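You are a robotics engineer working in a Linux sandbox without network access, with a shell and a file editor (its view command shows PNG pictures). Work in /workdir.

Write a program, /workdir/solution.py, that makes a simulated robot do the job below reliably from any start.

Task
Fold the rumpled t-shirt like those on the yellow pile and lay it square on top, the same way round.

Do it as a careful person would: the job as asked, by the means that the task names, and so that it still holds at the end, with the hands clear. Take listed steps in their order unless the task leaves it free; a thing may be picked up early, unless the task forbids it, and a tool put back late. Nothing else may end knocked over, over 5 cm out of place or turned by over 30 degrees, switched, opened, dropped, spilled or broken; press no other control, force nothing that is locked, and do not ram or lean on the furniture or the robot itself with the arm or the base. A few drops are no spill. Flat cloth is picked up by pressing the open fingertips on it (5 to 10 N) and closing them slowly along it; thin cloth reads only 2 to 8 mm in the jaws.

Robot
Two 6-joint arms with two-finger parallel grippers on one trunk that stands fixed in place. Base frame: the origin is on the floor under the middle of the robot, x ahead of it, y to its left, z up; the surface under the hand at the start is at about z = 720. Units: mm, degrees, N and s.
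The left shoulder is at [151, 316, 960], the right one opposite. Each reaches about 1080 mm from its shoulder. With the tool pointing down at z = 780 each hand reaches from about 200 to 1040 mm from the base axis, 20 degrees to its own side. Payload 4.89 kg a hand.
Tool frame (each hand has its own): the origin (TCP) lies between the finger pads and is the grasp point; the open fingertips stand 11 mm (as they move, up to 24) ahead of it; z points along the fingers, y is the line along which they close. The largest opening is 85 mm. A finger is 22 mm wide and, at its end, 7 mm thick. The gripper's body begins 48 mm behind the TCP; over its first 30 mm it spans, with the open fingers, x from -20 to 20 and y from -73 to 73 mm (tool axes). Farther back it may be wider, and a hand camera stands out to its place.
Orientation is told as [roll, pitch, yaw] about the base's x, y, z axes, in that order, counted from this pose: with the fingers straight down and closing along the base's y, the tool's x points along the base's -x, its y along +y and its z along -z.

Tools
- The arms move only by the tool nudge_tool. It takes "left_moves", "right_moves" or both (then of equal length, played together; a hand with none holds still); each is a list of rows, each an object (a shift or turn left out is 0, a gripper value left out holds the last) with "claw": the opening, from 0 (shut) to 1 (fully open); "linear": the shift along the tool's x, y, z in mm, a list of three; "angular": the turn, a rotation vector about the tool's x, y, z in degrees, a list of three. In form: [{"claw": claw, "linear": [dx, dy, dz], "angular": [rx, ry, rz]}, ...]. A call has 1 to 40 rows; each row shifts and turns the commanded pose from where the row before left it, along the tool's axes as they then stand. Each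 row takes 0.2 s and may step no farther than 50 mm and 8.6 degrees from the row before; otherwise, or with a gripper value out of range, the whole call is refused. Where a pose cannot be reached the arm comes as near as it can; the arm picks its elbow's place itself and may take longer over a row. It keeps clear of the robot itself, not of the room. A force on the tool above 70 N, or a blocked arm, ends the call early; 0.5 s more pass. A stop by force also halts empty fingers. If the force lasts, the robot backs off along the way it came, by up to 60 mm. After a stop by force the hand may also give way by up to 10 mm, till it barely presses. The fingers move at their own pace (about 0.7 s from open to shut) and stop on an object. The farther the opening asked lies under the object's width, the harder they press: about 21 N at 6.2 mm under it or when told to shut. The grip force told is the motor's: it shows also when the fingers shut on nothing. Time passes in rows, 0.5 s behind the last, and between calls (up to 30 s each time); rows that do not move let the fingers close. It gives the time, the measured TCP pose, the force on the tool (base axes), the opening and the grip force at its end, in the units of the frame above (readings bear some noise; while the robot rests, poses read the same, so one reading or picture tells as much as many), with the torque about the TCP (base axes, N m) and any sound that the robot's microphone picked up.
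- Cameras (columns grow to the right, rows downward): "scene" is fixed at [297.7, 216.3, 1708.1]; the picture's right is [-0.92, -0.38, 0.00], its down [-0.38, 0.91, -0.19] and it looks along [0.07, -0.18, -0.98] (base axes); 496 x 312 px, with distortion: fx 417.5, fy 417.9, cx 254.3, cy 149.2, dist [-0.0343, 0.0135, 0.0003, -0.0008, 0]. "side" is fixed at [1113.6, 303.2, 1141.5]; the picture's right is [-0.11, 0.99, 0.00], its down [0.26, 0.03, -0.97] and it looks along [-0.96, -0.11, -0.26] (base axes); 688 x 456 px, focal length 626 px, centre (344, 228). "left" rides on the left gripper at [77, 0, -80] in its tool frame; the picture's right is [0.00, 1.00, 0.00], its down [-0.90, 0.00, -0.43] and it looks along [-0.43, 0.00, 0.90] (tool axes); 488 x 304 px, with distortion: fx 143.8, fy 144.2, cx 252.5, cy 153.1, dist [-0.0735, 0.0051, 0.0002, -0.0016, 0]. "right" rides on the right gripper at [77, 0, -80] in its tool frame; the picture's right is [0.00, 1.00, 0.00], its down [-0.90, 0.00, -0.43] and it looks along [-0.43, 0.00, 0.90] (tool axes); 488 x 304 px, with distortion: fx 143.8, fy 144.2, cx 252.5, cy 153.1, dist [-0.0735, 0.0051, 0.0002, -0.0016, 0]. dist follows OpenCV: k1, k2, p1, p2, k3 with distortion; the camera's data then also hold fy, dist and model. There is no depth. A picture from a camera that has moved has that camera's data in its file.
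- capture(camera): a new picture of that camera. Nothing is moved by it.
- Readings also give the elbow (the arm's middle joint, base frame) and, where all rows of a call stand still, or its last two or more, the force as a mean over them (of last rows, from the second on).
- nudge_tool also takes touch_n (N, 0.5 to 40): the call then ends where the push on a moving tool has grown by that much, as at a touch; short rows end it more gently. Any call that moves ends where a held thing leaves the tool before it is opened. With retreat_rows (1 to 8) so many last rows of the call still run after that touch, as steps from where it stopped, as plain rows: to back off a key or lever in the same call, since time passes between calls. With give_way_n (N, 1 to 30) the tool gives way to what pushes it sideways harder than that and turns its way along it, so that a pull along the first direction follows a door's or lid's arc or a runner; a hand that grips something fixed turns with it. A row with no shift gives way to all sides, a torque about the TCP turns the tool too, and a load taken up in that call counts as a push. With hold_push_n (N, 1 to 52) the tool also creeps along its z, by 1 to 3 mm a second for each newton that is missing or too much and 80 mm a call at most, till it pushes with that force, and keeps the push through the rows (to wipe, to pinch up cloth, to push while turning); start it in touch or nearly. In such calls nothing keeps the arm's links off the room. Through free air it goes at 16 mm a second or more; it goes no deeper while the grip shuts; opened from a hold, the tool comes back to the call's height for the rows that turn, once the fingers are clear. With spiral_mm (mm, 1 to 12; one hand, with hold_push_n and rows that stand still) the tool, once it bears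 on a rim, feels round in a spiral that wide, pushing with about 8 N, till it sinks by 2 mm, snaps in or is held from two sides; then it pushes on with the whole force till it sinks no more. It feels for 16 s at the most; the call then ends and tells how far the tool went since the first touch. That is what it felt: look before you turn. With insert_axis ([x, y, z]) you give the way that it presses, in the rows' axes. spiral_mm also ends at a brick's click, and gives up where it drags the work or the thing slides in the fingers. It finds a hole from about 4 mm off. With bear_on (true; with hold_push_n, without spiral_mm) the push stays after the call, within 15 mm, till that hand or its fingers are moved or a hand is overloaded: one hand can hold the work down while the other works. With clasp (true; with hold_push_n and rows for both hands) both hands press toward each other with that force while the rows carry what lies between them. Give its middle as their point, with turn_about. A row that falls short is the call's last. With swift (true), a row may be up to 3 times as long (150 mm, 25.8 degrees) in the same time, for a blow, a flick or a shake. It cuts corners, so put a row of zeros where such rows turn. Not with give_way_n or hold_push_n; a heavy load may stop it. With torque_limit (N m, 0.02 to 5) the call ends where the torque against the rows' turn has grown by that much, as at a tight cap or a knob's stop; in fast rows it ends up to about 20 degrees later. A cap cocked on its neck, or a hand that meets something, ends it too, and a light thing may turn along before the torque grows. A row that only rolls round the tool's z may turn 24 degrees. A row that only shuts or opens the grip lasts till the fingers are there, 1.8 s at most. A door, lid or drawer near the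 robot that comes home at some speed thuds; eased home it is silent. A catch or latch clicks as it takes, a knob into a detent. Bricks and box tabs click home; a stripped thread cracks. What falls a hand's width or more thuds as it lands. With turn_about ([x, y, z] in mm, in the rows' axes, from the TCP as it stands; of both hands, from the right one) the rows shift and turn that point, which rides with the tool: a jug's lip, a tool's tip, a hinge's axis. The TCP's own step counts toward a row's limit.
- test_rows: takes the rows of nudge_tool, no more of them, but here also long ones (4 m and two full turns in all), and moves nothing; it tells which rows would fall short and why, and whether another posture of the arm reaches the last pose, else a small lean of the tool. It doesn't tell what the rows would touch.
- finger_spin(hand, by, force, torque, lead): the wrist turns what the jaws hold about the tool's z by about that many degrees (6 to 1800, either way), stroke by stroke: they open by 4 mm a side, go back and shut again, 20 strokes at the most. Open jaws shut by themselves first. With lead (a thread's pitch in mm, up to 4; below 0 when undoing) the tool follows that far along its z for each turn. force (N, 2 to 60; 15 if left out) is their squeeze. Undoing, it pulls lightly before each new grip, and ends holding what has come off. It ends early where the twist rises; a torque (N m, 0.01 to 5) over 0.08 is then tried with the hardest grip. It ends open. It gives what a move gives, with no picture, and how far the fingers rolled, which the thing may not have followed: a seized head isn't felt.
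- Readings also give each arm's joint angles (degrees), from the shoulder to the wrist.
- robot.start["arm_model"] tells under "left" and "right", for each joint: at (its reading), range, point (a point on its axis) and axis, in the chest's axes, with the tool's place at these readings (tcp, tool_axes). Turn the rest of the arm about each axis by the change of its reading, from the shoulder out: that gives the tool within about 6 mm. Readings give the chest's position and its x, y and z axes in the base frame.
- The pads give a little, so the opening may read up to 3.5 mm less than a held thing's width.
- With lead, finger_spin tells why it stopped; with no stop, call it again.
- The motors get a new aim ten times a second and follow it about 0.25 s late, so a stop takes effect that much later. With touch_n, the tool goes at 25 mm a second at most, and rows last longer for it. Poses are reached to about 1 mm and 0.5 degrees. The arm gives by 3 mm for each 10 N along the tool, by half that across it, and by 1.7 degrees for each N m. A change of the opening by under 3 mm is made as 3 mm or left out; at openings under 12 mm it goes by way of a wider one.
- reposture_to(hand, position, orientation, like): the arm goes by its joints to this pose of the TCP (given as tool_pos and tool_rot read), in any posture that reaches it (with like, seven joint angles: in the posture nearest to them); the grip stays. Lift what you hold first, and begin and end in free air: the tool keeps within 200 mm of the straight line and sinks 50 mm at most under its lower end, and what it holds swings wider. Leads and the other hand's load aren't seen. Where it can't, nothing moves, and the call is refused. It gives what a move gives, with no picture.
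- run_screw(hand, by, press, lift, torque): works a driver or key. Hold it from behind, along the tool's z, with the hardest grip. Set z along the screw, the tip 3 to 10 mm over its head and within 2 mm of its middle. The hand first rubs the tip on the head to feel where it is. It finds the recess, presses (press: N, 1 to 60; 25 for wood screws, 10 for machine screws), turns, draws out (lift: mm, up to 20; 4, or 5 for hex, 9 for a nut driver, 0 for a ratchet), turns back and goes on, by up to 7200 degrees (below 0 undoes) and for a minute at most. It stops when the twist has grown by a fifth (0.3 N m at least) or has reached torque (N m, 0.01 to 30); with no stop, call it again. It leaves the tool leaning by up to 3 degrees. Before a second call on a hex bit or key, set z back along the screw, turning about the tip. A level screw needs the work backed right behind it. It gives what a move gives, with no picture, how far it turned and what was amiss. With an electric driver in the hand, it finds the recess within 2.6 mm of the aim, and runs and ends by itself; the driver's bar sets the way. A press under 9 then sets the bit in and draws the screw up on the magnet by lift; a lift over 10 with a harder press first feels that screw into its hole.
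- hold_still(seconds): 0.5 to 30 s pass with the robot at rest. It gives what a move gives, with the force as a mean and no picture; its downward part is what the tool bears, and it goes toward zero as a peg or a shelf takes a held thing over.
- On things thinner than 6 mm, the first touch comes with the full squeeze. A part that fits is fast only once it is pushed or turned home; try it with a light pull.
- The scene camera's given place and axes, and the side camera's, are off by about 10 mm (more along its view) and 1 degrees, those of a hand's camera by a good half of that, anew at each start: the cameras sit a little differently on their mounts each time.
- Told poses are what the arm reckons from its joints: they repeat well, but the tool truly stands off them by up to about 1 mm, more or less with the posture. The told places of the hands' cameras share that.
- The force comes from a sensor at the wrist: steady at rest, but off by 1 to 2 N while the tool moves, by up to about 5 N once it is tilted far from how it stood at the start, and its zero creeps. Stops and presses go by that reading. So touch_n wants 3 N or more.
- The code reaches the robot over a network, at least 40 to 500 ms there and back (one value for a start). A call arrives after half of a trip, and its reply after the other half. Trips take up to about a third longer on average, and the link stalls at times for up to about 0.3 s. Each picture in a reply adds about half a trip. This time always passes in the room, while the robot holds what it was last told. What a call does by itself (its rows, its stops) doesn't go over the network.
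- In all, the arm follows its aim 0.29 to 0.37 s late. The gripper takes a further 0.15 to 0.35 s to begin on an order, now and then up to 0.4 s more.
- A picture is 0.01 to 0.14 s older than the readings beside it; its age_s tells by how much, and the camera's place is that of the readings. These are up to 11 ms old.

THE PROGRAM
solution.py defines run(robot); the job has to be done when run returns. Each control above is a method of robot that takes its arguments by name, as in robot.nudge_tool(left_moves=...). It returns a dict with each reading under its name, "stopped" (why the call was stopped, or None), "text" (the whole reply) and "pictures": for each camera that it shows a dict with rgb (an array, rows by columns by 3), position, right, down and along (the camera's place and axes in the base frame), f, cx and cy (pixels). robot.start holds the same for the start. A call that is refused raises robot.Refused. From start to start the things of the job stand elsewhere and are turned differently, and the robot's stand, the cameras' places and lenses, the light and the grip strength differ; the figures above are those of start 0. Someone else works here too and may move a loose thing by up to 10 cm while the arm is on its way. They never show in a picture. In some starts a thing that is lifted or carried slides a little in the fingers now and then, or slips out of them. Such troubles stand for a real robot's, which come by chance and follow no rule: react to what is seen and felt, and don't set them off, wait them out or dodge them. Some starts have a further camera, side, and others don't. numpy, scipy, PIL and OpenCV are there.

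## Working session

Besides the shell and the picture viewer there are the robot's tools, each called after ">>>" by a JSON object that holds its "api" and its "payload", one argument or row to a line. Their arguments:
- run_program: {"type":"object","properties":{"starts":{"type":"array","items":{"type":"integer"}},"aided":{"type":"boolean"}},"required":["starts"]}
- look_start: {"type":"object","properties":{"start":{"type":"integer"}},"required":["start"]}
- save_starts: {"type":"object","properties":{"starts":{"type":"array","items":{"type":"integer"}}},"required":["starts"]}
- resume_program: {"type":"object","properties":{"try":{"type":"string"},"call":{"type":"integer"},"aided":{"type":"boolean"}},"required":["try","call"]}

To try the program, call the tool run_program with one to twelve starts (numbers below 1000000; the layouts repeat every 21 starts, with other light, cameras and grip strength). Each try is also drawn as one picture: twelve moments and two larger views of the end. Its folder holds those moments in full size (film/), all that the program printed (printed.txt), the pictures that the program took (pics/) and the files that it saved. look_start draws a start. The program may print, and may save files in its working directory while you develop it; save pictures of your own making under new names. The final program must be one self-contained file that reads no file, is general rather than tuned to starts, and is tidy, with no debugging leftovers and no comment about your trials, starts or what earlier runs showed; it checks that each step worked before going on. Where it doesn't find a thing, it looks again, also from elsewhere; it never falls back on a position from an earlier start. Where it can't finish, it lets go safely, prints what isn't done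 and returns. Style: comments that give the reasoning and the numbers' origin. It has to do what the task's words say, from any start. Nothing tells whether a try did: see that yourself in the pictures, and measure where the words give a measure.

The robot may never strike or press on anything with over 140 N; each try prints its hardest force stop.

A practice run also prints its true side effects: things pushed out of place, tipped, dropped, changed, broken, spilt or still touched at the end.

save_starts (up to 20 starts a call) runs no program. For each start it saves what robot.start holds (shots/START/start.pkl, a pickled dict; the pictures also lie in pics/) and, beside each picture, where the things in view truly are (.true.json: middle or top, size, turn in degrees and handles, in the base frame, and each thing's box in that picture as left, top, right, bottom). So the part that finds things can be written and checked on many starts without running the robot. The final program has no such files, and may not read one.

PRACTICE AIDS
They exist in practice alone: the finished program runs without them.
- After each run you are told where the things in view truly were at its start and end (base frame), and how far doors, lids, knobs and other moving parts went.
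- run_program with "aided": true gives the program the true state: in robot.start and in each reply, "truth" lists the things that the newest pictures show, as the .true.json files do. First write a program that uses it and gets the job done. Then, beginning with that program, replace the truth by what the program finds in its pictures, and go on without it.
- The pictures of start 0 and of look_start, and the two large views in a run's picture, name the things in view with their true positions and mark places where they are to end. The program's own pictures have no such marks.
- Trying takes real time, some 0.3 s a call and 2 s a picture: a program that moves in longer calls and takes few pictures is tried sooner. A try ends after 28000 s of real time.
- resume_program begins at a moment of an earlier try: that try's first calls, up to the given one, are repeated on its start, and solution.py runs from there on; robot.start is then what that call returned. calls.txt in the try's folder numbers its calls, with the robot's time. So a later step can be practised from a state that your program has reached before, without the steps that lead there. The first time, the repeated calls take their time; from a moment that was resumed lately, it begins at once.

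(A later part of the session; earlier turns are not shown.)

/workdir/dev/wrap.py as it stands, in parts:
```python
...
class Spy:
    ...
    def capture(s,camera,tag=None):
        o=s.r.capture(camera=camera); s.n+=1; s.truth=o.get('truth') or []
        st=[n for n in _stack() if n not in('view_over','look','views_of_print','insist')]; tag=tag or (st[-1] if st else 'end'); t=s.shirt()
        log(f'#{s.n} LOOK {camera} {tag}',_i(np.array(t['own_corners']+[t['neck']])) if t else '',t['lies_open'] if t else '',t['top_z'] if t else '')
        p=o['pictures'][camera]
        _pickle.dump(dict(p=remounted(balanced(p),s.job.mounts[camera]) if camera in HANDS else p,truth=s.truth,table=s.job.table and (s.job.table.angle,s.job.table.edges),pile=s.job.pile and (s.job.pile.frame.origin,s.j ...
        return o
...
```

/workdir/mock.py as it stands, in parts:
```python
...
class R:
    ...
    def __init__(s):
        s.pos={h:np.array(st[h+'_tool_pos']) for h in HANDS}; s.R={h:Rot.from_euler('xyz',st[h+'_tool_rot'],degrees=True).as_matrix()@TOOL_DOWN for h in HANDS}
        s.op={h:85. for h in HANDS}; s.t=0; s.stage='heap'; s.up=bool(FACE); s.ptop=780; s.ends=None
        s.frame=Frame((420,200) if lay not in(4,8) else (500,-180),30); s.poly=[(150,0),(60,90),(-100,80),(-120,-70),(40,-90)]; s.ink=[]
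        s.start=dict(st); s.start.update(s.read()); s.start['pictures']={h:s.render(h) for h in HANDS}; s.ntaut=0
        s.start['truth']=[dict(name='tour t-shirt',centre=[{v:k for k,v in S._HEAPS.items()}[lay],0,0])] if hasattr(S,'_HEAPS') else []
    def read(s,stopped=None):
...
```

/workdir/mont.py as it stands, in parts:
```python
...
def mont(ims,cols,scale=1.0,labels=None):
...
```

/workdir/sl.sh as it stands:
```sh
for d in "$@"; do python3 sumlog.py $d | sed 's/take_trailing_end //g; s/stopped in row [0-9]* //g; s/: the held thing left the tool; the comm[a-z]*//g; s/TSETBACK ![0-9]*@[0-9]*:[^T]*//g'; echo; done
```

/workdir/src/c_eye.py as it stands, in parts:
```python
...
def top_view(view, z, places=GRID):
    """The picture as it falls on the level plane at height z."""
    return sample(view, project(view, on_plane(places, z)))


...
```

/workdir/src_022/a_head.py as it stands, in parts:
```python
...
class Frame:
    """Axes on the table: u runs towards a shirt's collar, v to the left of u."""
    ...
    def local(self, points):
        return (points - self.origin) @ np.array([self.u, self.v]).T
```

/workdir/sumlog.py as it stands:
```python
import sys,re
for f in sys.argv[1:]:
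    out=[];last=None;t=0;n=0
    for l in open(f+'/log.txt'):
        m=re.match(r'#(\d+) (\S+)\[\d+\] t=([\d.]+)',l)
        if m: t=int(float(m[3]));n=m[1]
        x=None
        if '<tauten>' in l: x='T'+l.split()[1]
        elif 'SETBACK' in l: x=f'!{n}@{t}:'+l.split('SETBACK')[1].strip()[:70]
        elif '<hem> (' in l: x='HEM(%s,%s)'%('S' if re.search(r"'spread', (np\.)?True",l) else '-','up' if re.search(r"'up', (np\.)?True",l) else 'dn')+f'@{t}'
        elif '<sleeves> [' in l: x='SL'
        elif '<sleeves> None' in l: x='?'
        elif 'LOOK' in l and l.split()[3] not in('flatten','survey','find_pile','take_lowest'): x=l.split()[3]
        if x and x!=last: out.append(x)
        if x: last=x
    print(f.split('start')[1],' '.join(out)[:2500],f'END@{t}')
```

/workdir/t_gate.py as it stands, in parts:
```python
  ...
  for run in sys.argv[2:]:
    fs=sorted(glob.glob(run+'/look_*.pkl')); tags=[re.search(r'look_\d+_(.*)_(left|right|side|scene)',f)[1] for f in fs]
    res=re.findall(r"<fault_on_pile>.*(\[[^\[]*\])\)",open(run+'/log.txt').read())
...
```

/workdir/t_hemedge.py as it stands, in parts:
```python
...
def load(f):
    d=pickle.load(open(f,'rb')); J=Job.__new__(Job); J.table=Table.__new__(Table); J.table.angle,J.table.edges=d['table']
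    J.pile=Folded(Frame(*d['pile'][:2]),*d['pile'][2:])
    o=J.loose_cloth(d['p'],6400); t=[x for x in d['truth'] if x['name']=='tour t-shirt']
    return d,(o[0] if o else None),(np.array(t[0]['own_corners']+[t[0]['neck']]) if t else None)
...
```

```bash
cd /workdir; bash sl.sh runs/023_*; grep -H "<creases>" runs/023_*/log.txt | sed 's/runs.023_start//; s/.log.txt: *<creases>//' | tr '\n' ';'; python3 t_gate.py tmp/a.png runs/023_*
```

```text
234 T437 !38@117:the cloth has left a hand T431 T482 T540 HEM(-,dn)@237 T352 HEM(S,up)@272 T354 HEM(S,dn)@306 fold_side fold_in_half check_pile stack fault_on_pile scan END@435

235 !29@76:the cloth has left a hand T390 !48@141:(right hand) T462 T550 SL T431 HEM(-,dn)@252 T349 HEM(S,up)@282 T340 HEM(S,dn)@313 fold_side !110@325:(left hand) !111@326:out of reach HEM(S,dn)@332 fold_side fold_in_half check_pile stack !146@441:the folded shirt is not smooth attempt pile_outline T327 T538 SL T524 HEM(-,up)@595 T344 HEM(S,up)@626 T353 HEM(S,dn)@656 fold_side fold_in_half check_pile stack fault_on_pile pile_outline END@833

236 T441 T519 T564 SL T525 HEM(-,up)@169 T345 HEM(-,up)@199 T409 HEM(-,dn)@233 T351 HEM(S,up)@262 T350 HEM(S,dn)@293 fold_side fold_in_half check_pile stack fault_on_pile scan END@412

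238 !29@67:the cloth has left a hand T524 T564 SL T523 HEM(-,up)@170 T349 HEM(S,up)@202 T350 HEM(-,dn)@233 T506 HEM(-,up)@264 T354 HEM(S,up)@297 T348 HEM(-,dn)@329 T563 T312 T524 T560 T333 HEM(S,up)@533 T352 HEM(S,dn)@565 fold_side fold_in_half check_pile stack fault_on_pile scan END@675

239 T473 T511 T555 T331 T504 T468 T461 T563 SL T461 HEM(-,up)@374 T338 HEM(S,up)@402 T353 HEM(S,dn)@439 fold_side fold_in_half check_pile stack fault_on_pile pile_outline END@625

241 T454 T564 SL T524 HEM(-,dn)@131 T349 HEM(S,up)@162 T349 HEM(S,dn)@192 fold_side fold_in_half check_pile stack fault_on_pile scan END@302

243 T422 T518 T546 T317 HEM(-,up)@182 T398 T538 ? T550 HEM(-,dn)@322 T347 HEM(S,up)@358 T346 HEM(S,dn)@391 fold_side fold_in_half check_pile stack fault_on_pile scan END@513

247 T443 T514 T543 SL T520 HEM(-,up)@177 T345 HEM(S,up)@210 T351 HEM(S,dn)@239 fold_side fold_in_half check_pile stack fault_on_pile scan END@351

248 T461 T494 T487 T500 T549 SL T521 HEM(-,dn)@264 T344 HEM(-,up)@295 !98@317:(right hand) T502 T548 SL T458 HEM(-,up)@430 T332 HEM(-,up)@460 T427 HEM(-,up)@489 T341 HEM(S,dn)@519 T346 HEM(-,up)@552 T445 !183@583:out of reach HEM(-,dn)@589 T530 ? T547 ? T498 T564 SL T525 HEM(-,dn)@808 T351 HEM(S,up)@845 T350 HEM(S,dn)@883 fold_side fold_in_half check_pile stack fault_on_pile scan END@1011

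249 T458 T494 T496 T503 T513 HEM(-,up)@231 T352 HEM(S,up)@268 T351 HEM(S,dn)@303 fold_side !101@327:out of reach T435 T510 T511 T523 T556 ? T549 HEM(-,up)@568 T354 HEM(S,up)@599 T349 HEM(S,dn)@631 fold_side fold_in_half check_pile stack fault_on_pile scan END@759

250 T430 T463 T471 T550 ? T424 T564 SL T449 HEM(-,up)@302 T347 HEM(S,dn)@333 T348 HEM(S,up)@364 T351 HEM(S,dn)@394 fold_side fold_in_half check_pile stack fault_on_pile scan END@509

251 T455 T406 T447 T565 SL T523 HEM(-,dn)@213 T340 HEM(-,up)@250 T484 !92@280:out of reach HEM(-,dn)@287 T346 HEM(S,up)@322 T349 HEM(S,dn)@355 fold_side !129@398:(right hand) T518 T525 T542 HEM(-,dn)@519 T353 HEM(S,dn)@547 T353 HEM(S,up)@581 T354 HEM(S,dn)@611 fold_side fold_in_half check_pile stack fault_on_pile scan END@734

234 0.028;235 0.067;235 0.066;236 0.04;238 0.038;239 0.034;241 0.041;243 0.027;247 0.026;248 0.037;249 0.044;250 0.039;251 0.024;023_start234 091_flatten_left area 171740 sleeves [7304, 1540] reach 259 205 len 486 w 350 [34.0, 0.95, 0.75, -3.86, -4.14, 2.0, 11.15, 3.12, 10.02, 9.3]
023_start235 04_flatten_right area 173900 sleeves [5756, 7300] reach 247 250 len 481 w 348 
023_start235 15_flatten_right area 175220 sleeves [6340, 7620] reach 248 251 len 483 w 348 
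023_start235 18_flatten_right area 167272 sleeves [4272, 2000] reach 231 217 len 486 w 350 [32.0, 0.92, 0.78, 2.63, -17.92, 2.0, 13.45, -5.39, -1.39, 17.87]
023_start236 101_flatten_left area 176240 sleeves [8052, 3148] reach 264 218 len 485 w 354 [30.0, 0.84, 0.73, 6.28, -16.75, -6.0, 14.57, -7.22, 0.41, 19.45]
023_start238 186_flatten_left area 174196 sleeves [5024, 6544] reach 243 249 len 482 w 349 [28.0, 0.9, 0.78, -10.67, 9.28, 4.0, 9.76, 5.03, -1.09, 4.17]
023_start239 41_flatten_right area 165420 sleeves [2280, 3844] reach 215 211 len 487 w 344 [34.0, 0.86, 0.76, 9.84, -2.69, -4.0, 9.23, -4.58, 14.77, 21.77]
023_start241 071_flatten_left area 174800 sleeves [7916, 5940] reach 272 248 len 480 w 351 [30.0, 0.94, 0.78, 7.72, -8.27, -2.0, 12.21, 2.65, 4.37, 10.75]
023_start243 127_flatten_left area 180904 sleeves [7884, 8024] reach 266 265 len 487 w 353 [34.0, 0.92, 0.76, 2.41, -5.85, 4.0, 12.4, 1.3, 6.92, -6.8]
023_start247 085_flatten_left area 175316 sleeves [3988, 7668] reach 242 267 len 485 w 350 [36.0, 0.94, 0.79, -22.36, 4.45, 4.0, 0.66, 22.32, 1.32, 1.07]
023_start248 272_flatten_left area 177720 sleeves [6940, 7184] reach 261 262 len 484 w 352 [34.0, 0.95, 0.75, 1.36, 6.18, 6.0, 10.02, -1.86, 9.37, -5.73]
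023_start249 093_flatten_left area 170552 sleeves [8320, 1148] reach 271 196 len 491 w 345 
023_start249 197_flatten_left area 167456 sleeves [6368, 3088] reach 258 228 len 476 w 344 [30.0, 0.94, 0.69, -15.99, -0.56, 2.0, 11.76, 6.1, 9.16, 6.27]
023_start250 131_flatten_left area 168452 sleeves [2412, 3780] reach 213 235 len 481 w 353 [34.0, 0.91, 0.7, -12.0, 12.0, 0.0, 10.77, 11.97, 9.73, 0.24]
023_start251 116_flatten_left area 175108 sleeves [4692, 6856] reach 234 257 len 482 w 352 
023_start251 196_flatten_left area 169208 sleeves [3832, 3576] reach 217 215 len 487 w 344 [34.0, 0.93, 0.78, 2.28, -7.93, 2.0, 16.17, 0.78, -4.25, -0.61]
```

View /workdir/tmp/a.png

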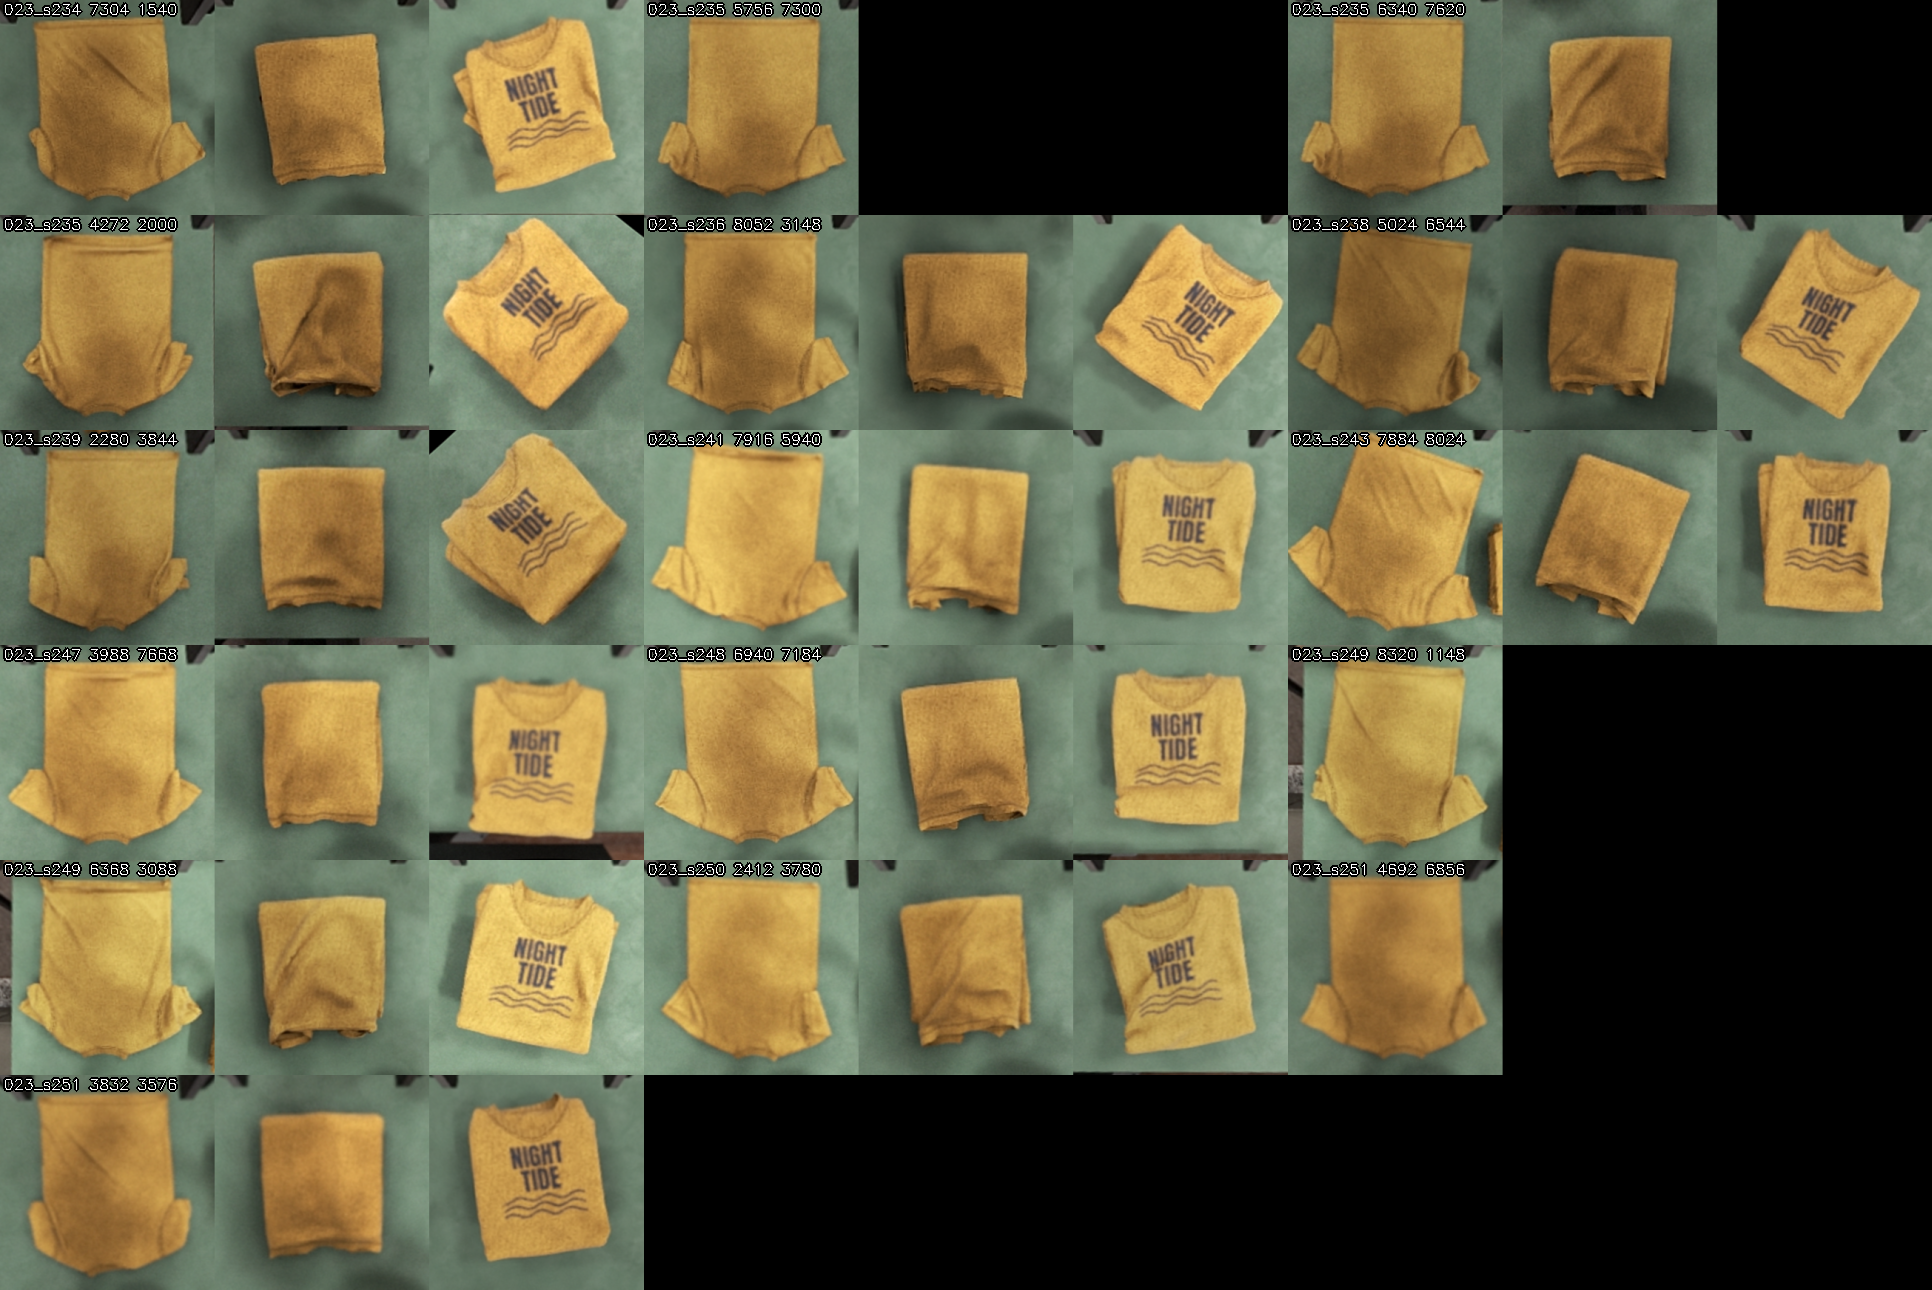

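```bash
cd /workdir; for p in 235:108:113 248:180:184 249:97:102 251:89:93 251:126:130 248:96:99; do IFS=: read s a b <<<$p; echo "== $s"; sed -n "/^#$a /,/^#$b /p" runs/023_start$s/log.txt | cut -c1-330; done
```

```text
== 235
#108 take.pinch.move[3] t=320.6 w=3349  l:[471,-299,748][0,0,-4] o27.5 F[-1,0,0] r:[827,-242,748][0,0,-4] o28.2 F[0,-1,0]
#109 fold.take.pinch[6] t=323.4 w=3387 stopped in row 5 (left hand): the held thing left the tool;  l:[471,-299,747][0,0,-4] o14.1 F[-2,0,2] r:[827,-240,746][0,0,-3] o4.5 F[0,0,2]
#110 release.let_go.move[3] t=325.2 w=3405  l:[472,-299,816][0,0,-3] o28.2 F[-2,0,0] r:[827,-240,816][0,0,-3] o28.5 F[0,-1,0]
  <pinch> SETBACK stopped in row 5 (left hand): the held thing left the tool; the commanded pose is now the measured one
  <take> SETBACK stopped in row 5 (left hand): the held thing left the tool; the commanded pose is now the measured one
  <fold_side> SETBACK stopped in row 5 (left hand): the held thing left the tool; the commanded pose is now the measured one
#111 view_over.travel.move[17] t=326.6 w=3407  l:[472,-300,893][0,0,-4] o28.2 F[-2,0,0] r:[828,-240,923][0,0,-4] o28.5 F[0,0,0]
    !! ['left hand out of reach, approached as far as the arm can: row 3 (row 3: the arm would meet the other arm; short by 32.0 mm and 0.0 degrees)']
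  <move> SETBACK out of reach
  <fold_side> SETBACK out of reach
#112 work.recover[1] t=327.9 w=3409  l:[472,-300,893][0,0,-4] o42.2 F[-2,0,0] r:[828,-240,924][0,0,-4] o42.2 F[0,0,0]
#113 recover.back_off.move[2] t=329.1 w=3411  l:[496,-256,942][0,0,-4] o41.9 F[-2,0,0] r:[778,-240,973][0,0,-4] o42.2 F[0,0,0]
== 248
#180 relay.tauten.move[1] t=574.8 w=5570  l:[323,245,1111][0,0,0] o4.3 F[1,0,1] r:[747,237,1107][22,-21,-4] o4.3 F[-2,1,0]
  <tauten> 445
#181 relay.lay.move[13] t=578.4 w=5597  l:[325,-146,752][0,0,0] o4.3 F[2,2,7] r:[755,-147,751][0,0,0] o4.1 F[-1,0,0]
#182 release.let_go.move[6] t=582.0 w=5625  l:[323,-178,819][0,0,0] o24.4 F[0,0,0] r:[756,-176,820][0,0,0] o23.9 F[0,0,0]
#183 view_over.travel.move[14] t=583.5 w=5630  l:[324,-178,893][0,0,0] o24.4 F[0,0,1] r:[756,-177,923][0,0,0] o23.9 F[0,0,0]
    !! ['left hand out of reach, approached as far as the arm can: row 3 (row 3: the arm would meet the other arm; short by 31.0 mm and 0.0 degrees)']
  <move> SETBACK out of reach
  <flatten> SETBACK out of reach
#184 work.recover[1] t=585.3 w=5632  l:[324,-178,893][0,0,0] o42.4 F[0,0,1] r:[756,-177,923][0,0,0] o42.0 F[0,0,-1]
== 249
#97 take.pinch.move[3] t=310.8 w=3139  l:[794,-82,748][0,0,-6] o28.3 F[0,0,1] r:[440,-131,749][0,0,-6] o28.0 F[0,0,0]
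#98 fold.take.pinch[6] t=318.7 w=3223  l:[794,-82,746][0,0,-6] o2.8 F[0,0,7] r:[440,-131,746][0,0,-6] o2.5 F[0,2,8]
#99 fold_side.fold.move[14] t=322.6 w=3268  l:[804,28,751][0,0,-6] o2.8 F[1,0,2] r:[469,152,753][0,0,-6] o2.5 F[1,0,2]
#100 release.let_go.move[6] t=325.5 w=3301  l:[809,58,823][0,0,-6] o24.1 F[0,0,0] r:[474,182,823][0,0,-6] o24.4 F[0,0,0]
#101 view_over.travel.move[18] t=327.1 w=3304  l:[809,58,924][0,0,-6] o24.1 F[0,0,0] r:[474,182,895][0,0,-6] o24.4 F[0,0,0]
    !! ['right hand out of reach, approached as far as the arm can: row 3 (row 3: the arm would meet the other arm; short by 29.0 mm and 0.0 degrees)']
  <move> SETBACK out of reach
  <fold_side> SETBACK out of reach
#102 work.recover[1] t=329.0 w=3306  l:[809,58,924][0,0,-6] o42.8 F[1,0,0] r:[474,182,895][0,0,-6] o42.3 F[0,0,0]
== 251
#89 relay.tauten.move[1] t=273.3 w=3027  l:[767,-213,1116][-23,-23,5] o5.2 F[1,0,-2] r:[304,-220,1121][0,0,0] o3.6 F[1,0,-1]
  <tauten> 484
#90 relay.lay.move[13] t=276.9 w=3064  l:[774,183,750][0,0,0] o5.2 F[0,0,1] r:[307,181,750][0,0,0] o3.6 F[0,0,0]
#91 release.let_go.move[6] t=279.3 w=3086  l:[776,210,819][0,0,0] o24.4 F[0,1,-1] r:[304,212,820][0,0,0] o23.6 F[-1,0,0]
#92 view_over.travel.move[19] t=280.6 w=3089  l:[775,211,889][0,0,0] o24.4 F[0,0,-1] r:[305,212,865][0,0,0] o23.6 F[0,1,-1]
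    !! ['right hand out of reach, approached as far as the arm can: row 2 (row 2: the arm would meet the other arm; short by 24.0 mm and 0.0 degrees)']
  <move> SETBACK out of reach
  <flatten> SETBACK out of reach
#93 work.recover[1] t=281.9 w=3091  l:[776,211,889][0,0,0] o42.4 F[0,0,-1] r:[305,212,865][0,0,0] o42.8 F[-1,1,-1]
== 251
#126 pinch.travel.move[17] t=387.4 w=3772  l:[764,176,850][0,0,4] o27.6 F[0,0,-1] r:[408,249,847][0,0,4] o27.6 F[-1,1,0]
#127 take.pinch.move[3] t=389.6 w=3784  l:[765,175,747][0,0,4] o27.6 F[0,0,0] r:[410,250,748][0,0,4] o27.6 F[0,1,0]
#128 fold.take.pinch[6] t=397.2 w=3863  l:[766,175,746][0,0,4] o5.6 F[1,-1,7] r:[409,251,746][0,0,4] o4.4 F[1,0,7]
#129 fold_side.fold.move[14] t=398.8 w=3889 stopped in row 4 (right hand): the held thing left the tool; l:[765,161,765][0,0,4] o5.2 F[1,0,0] r:[412,204,815][0,0,4] o0.0 F[-1,0,0]
  <move> SETBACK stopped in row 4 (right hand): the held thing left the tool; the commanded pose is now the measured one
  <fold_side> SETBACK stopped in row 4 (right hand): the held thing left the tool; the commanded pose is now the measured one
#130 work.recover[1] t=400.4 w=3910  l:[765,162,765][0,0,4] o42.4 F[1,0,-1] r:[412,204,815][0,0,4] o42.4 F[0,0,0]
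== 248
#96 relay.take.pinch[9] t=311.2 w=3445  l:[716,-40,748][0,0,3] o6.9 F[-1,0,8] r:[292,-62,746][0,0,3] o6.4 F[1,0,2]
#97 lay_by_sleeves.relay.move[11] t=314.5 w=3486  l:[740,-212,1095][-19,-19,3] o4.8 F[0,0,1] r:[330,-219,1098][0,0,0] o6.4 F[0,0,-1]
#98 relay.tauten.move[2] t=317.4 w=3521 stopped in row 2 (right hand): the held thing left the tool; l:[792,-210,1095][-24,-25,5] o4.3 F[0,0,0] r:[279,-220,1099][0,0,0] o0.0 F[0,0,0]
  <move> SETBACK stopped in row 2 (right hand): the held thing left the tool; the commanded pose is now the measured one
  <tauten> SETBACK stopped in row 2 (right hand): the held thing left the tool; the commanded pose is now the measured one
  <flatten> SETBACK stopped in row 2 (right hand): the held thing left the tool; the commanded pose is now the measured one
#99 work.recover[1] t=319.4 w=3539  r:[278,-220,1099][0,0,0] o42.8 F[0,0,0]
```

```bash
cd /workdir; python3 v.py tmp/a.png 4 1.0 z runs/023_start234/look_*fold_side* runs/023_start234/look_*fold_in_half* runs/023_start234/look_*stack* runs/023_start239/look_*fold_side* runs/023_start239/look_*fold_in_half* runs/023_start239/look_*stack*; python3 v.py tmp/b.png 4 1.0 p runs/023_start234/look_*fault* runs/023_start234/look_*scan* runs/023_start239/look_*fault* runs/023_start239/look_*pile_outline*; python3 -c "
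import cv2,numpy as np
a,b=cv2.imread('tmp/a.png'),cv2.imread('tmp/b.png'); w=max(a.shape[1],b.shape[1]); cv2.imwrite('tmp/a.png',np.vstack([np.pad(x,((0,0),(0,w-x.shape[1]),(0,0))) for x in (a,b)]))"; grep -h "<box>\|<check_pile>\|<survey>" runs/023_start234/log.txt runs/023_start239/log.txt | cut -c1-250
```

```text
  <box> [447,-402] 17.4 232 210 out 2 widths [192,205,213,212]
  <survey> (np.float64(-0.0), '[229,-859,931,390]', {'left': [0.3, -0.1, 0.6, -4.2, 6.7, 7.3], 'right': [0.2, -0.1, -0.5, -1.1, -0.4, 2.4]}, 'pile', '[447,-402]', np.float64(17.4), 232, 210, np.float64(774.0))
  <box> [546,24] -174.3 479 194 out 9 widths [191,199,189,184]
  <box> [446,-402] 17.5 232 210 out 3 widths [192,206,212,211]
  <check_pile> ('[446,-402]', np.float64(17.5), 232, 210, np.float64(774.0))
  <box> [425,14] -172.8 233 198 out 5 widths [208,202,194,192]
  <box> [994,-92] 104.4 237 216 out 2 widths [197,212,218,218]
  <survey> (np.float64(0.2), '[308,-374,1396,332]', {'left': [-0.7, -0.3, -0.1, 7.3, -2.3, -5.4], 'right': [0.4, 0.1, 0.1, 5.9, 2.3, -9.9]}, 'pile', '[994,-92]', np.float64(104.4), 237, 216, np.float64(770.0))
  <box> [604,-56] 180.4 481 200 out 7 widths [196,198,200,192]
  <box> [994,-91] 104.3 237 216 out 3 widths [197,213,218,218]
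  <check_pile> ('[994,-91]', np.float64(104.3), 237, 216, np.float64(770.0))
  <box> [805,-38] 47.3 239 215 out 2 widths [196,210,216,218]
  <check_pile> ('[805,-38]', np.float64(47.3), 239, 215, np.float64(770.0))
  <box> [487,-57] 181.4 229 205 out 7 widths [208,206,206,202]
  <box> [811,-36] 48.0 237 242 out 8 widths [217,227,246,255]
  <box> [970,-72] 93.5 238 244 out 8 widths [220,230,250,259]
  <box> [982,-76] 91.1 238 244 out 9 widths [221,232,250,260]
```

View /workdir/tmp/a.png

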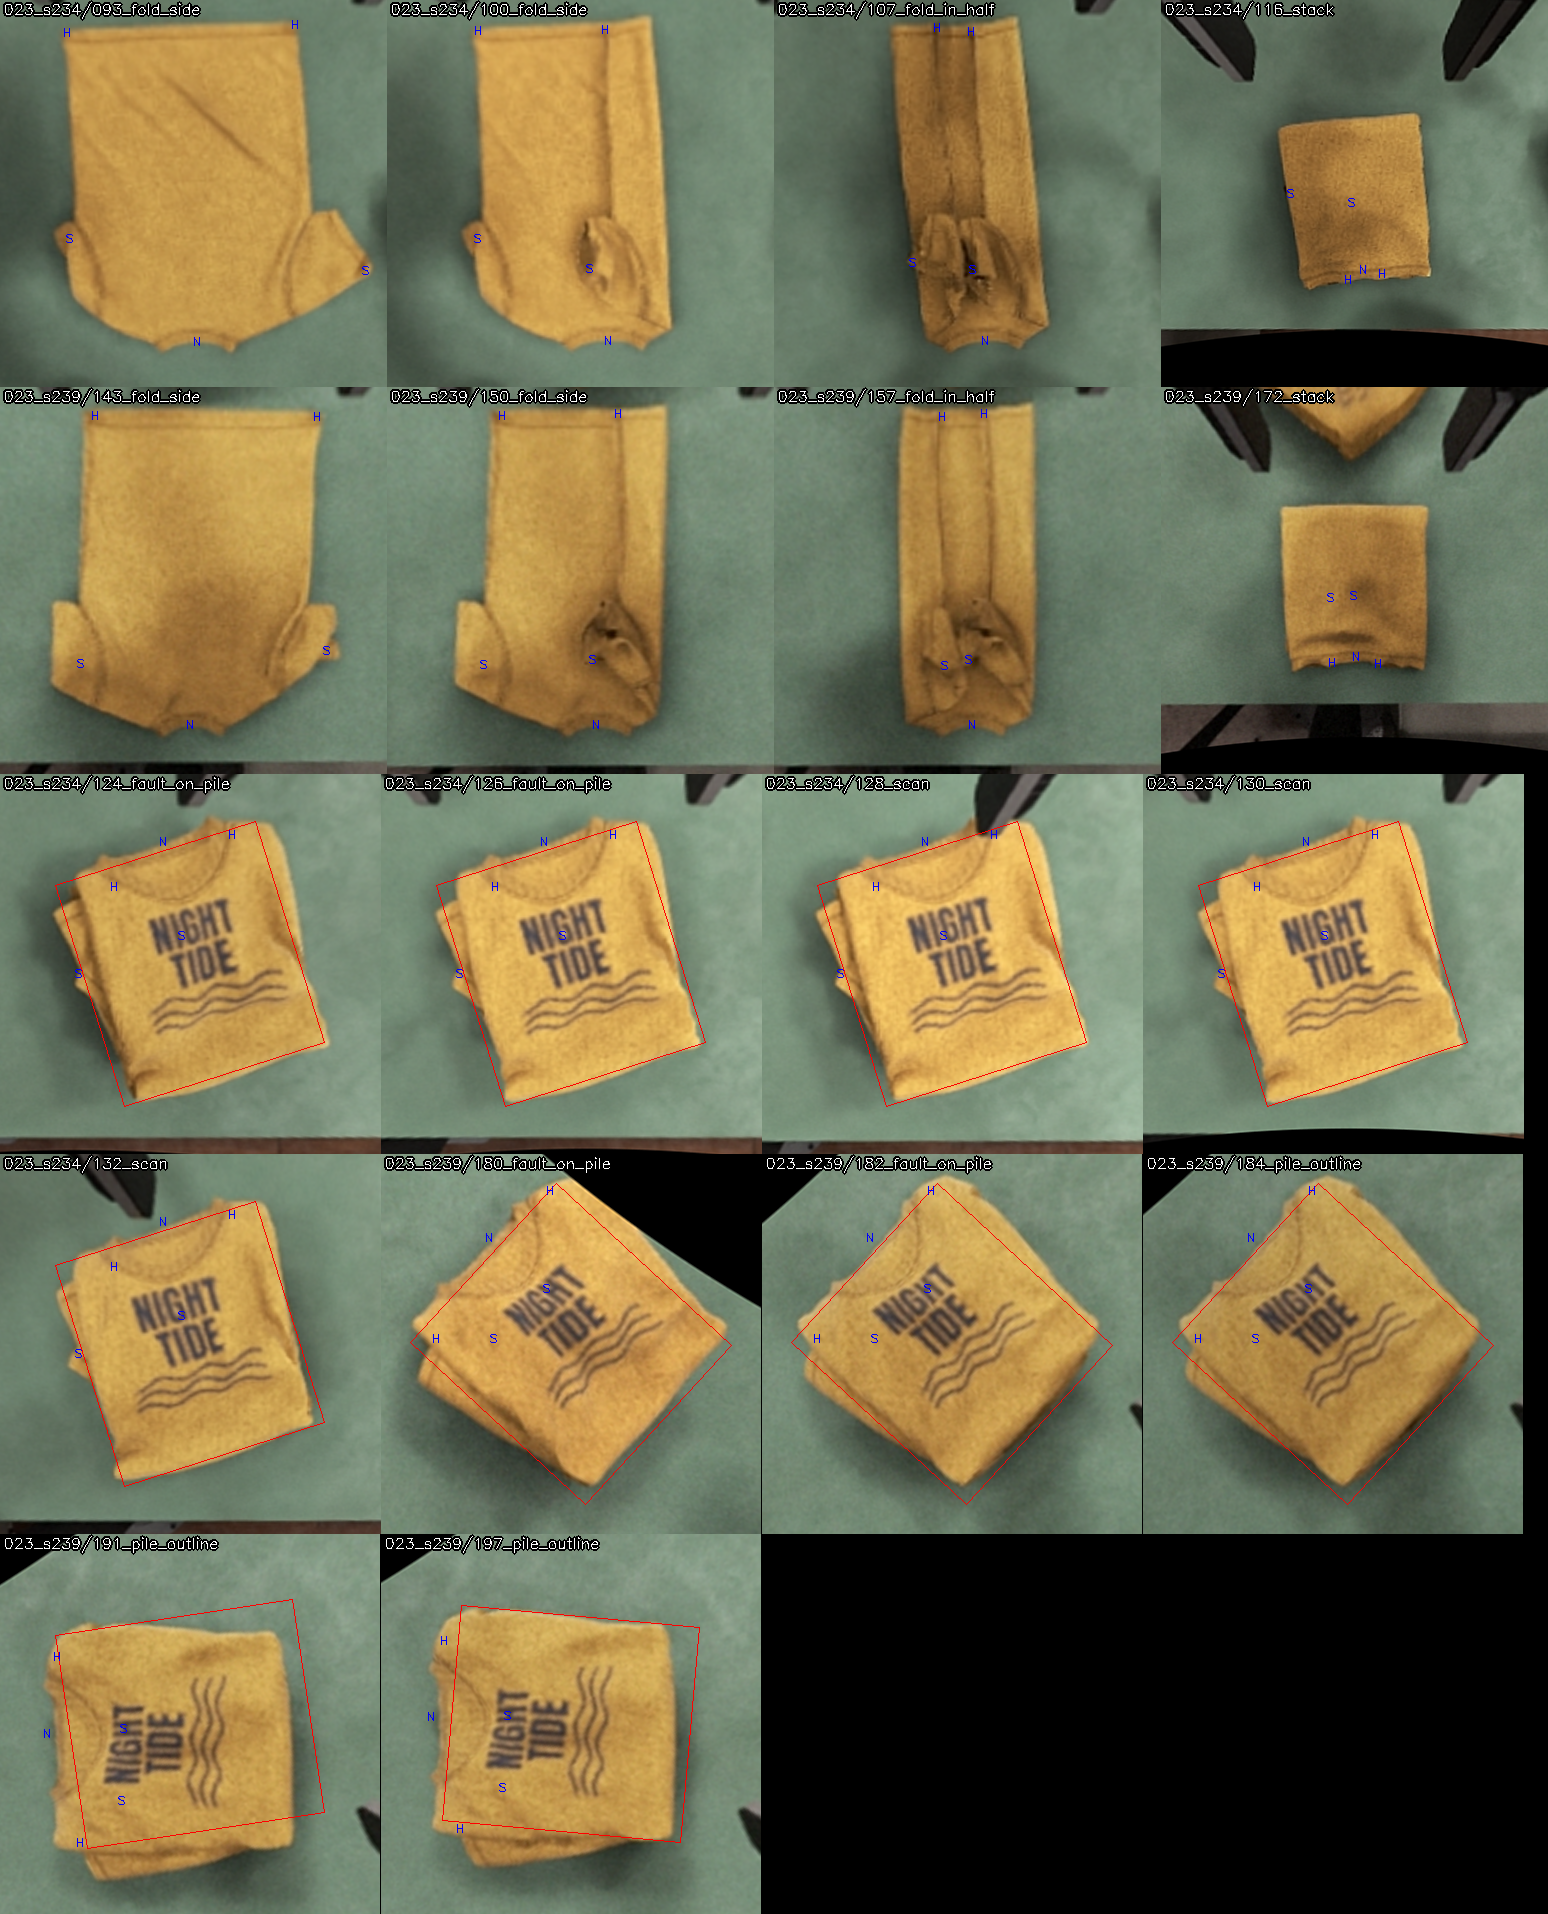

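```bash
cd /workdir; cat > t_ba.py <<'E'
from t_gate import *
ims=[];labs=[]
def pc(d,fr,z,res=1.3,r=150):
    U,V=np.meshgrid(np.arange(r,-r,-res),np.arange(r,-r,-res),indexing='ij')
    im=top_view(d['p'],z,fr.origin+U[...,None]*fr.u+V[...,None]*fr.v).clip(0,255).astype(np.uint8)[...,::-1].copy()
    px=lambda u,v:(int((r-v)/res),int((r-u)/res))
    L,W=d['pile'][2:4]; cv2.rectangle(im,px(L/2,W/2),px(-L/2,-W/2),(0,0,255),1)
    return im,px
for run in sys.argv[2:]:
    fs=sorted(glob.glob(run+'/look_*.pkl')); tags=[re.search(r'look_\d+_(.*)_(left|right|side|scene)',f)[1] for f in fs]
    fa=[i for i,t in enumerate(tags) if t=='fault_on_pile']
    if not fa: continue
    i=fa[-1]; j=max(k for k in range(i) if tags[k]=='check_pile')
    d=pickle.load(open(fs[i],'rb')); d0=pickle.load(open(fs[j],'rb')); fr=Frame(*d['pile'][:2]); d0['pile']=d['pile']
    a,_=pc(d0,fr,770); b,px=pc(d,fr,788)
    for t in d['truth']:
        if t['name']=='tour t-shirt':
            for q,n in zip(t['own_corners']+[t['neck']],'HHSSN'): x,y=px(*fr.local(np.array(q[:2]))); cv2.putText(b,n,(x-4,y+4),0,0.4,(255,0,0),1)
    ims.append(np.hstack([a,b])); labs.append(run[5:].replace('start','s'))
cv2.imwrite(sys.argv[1],mont(ims,3,1,labs))
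E
python3 t_ba.py tmp/a.png runs/023_* runs/022_start{184,168,182} runs/021_start{106,111,115}
```

```text
(no output)
```

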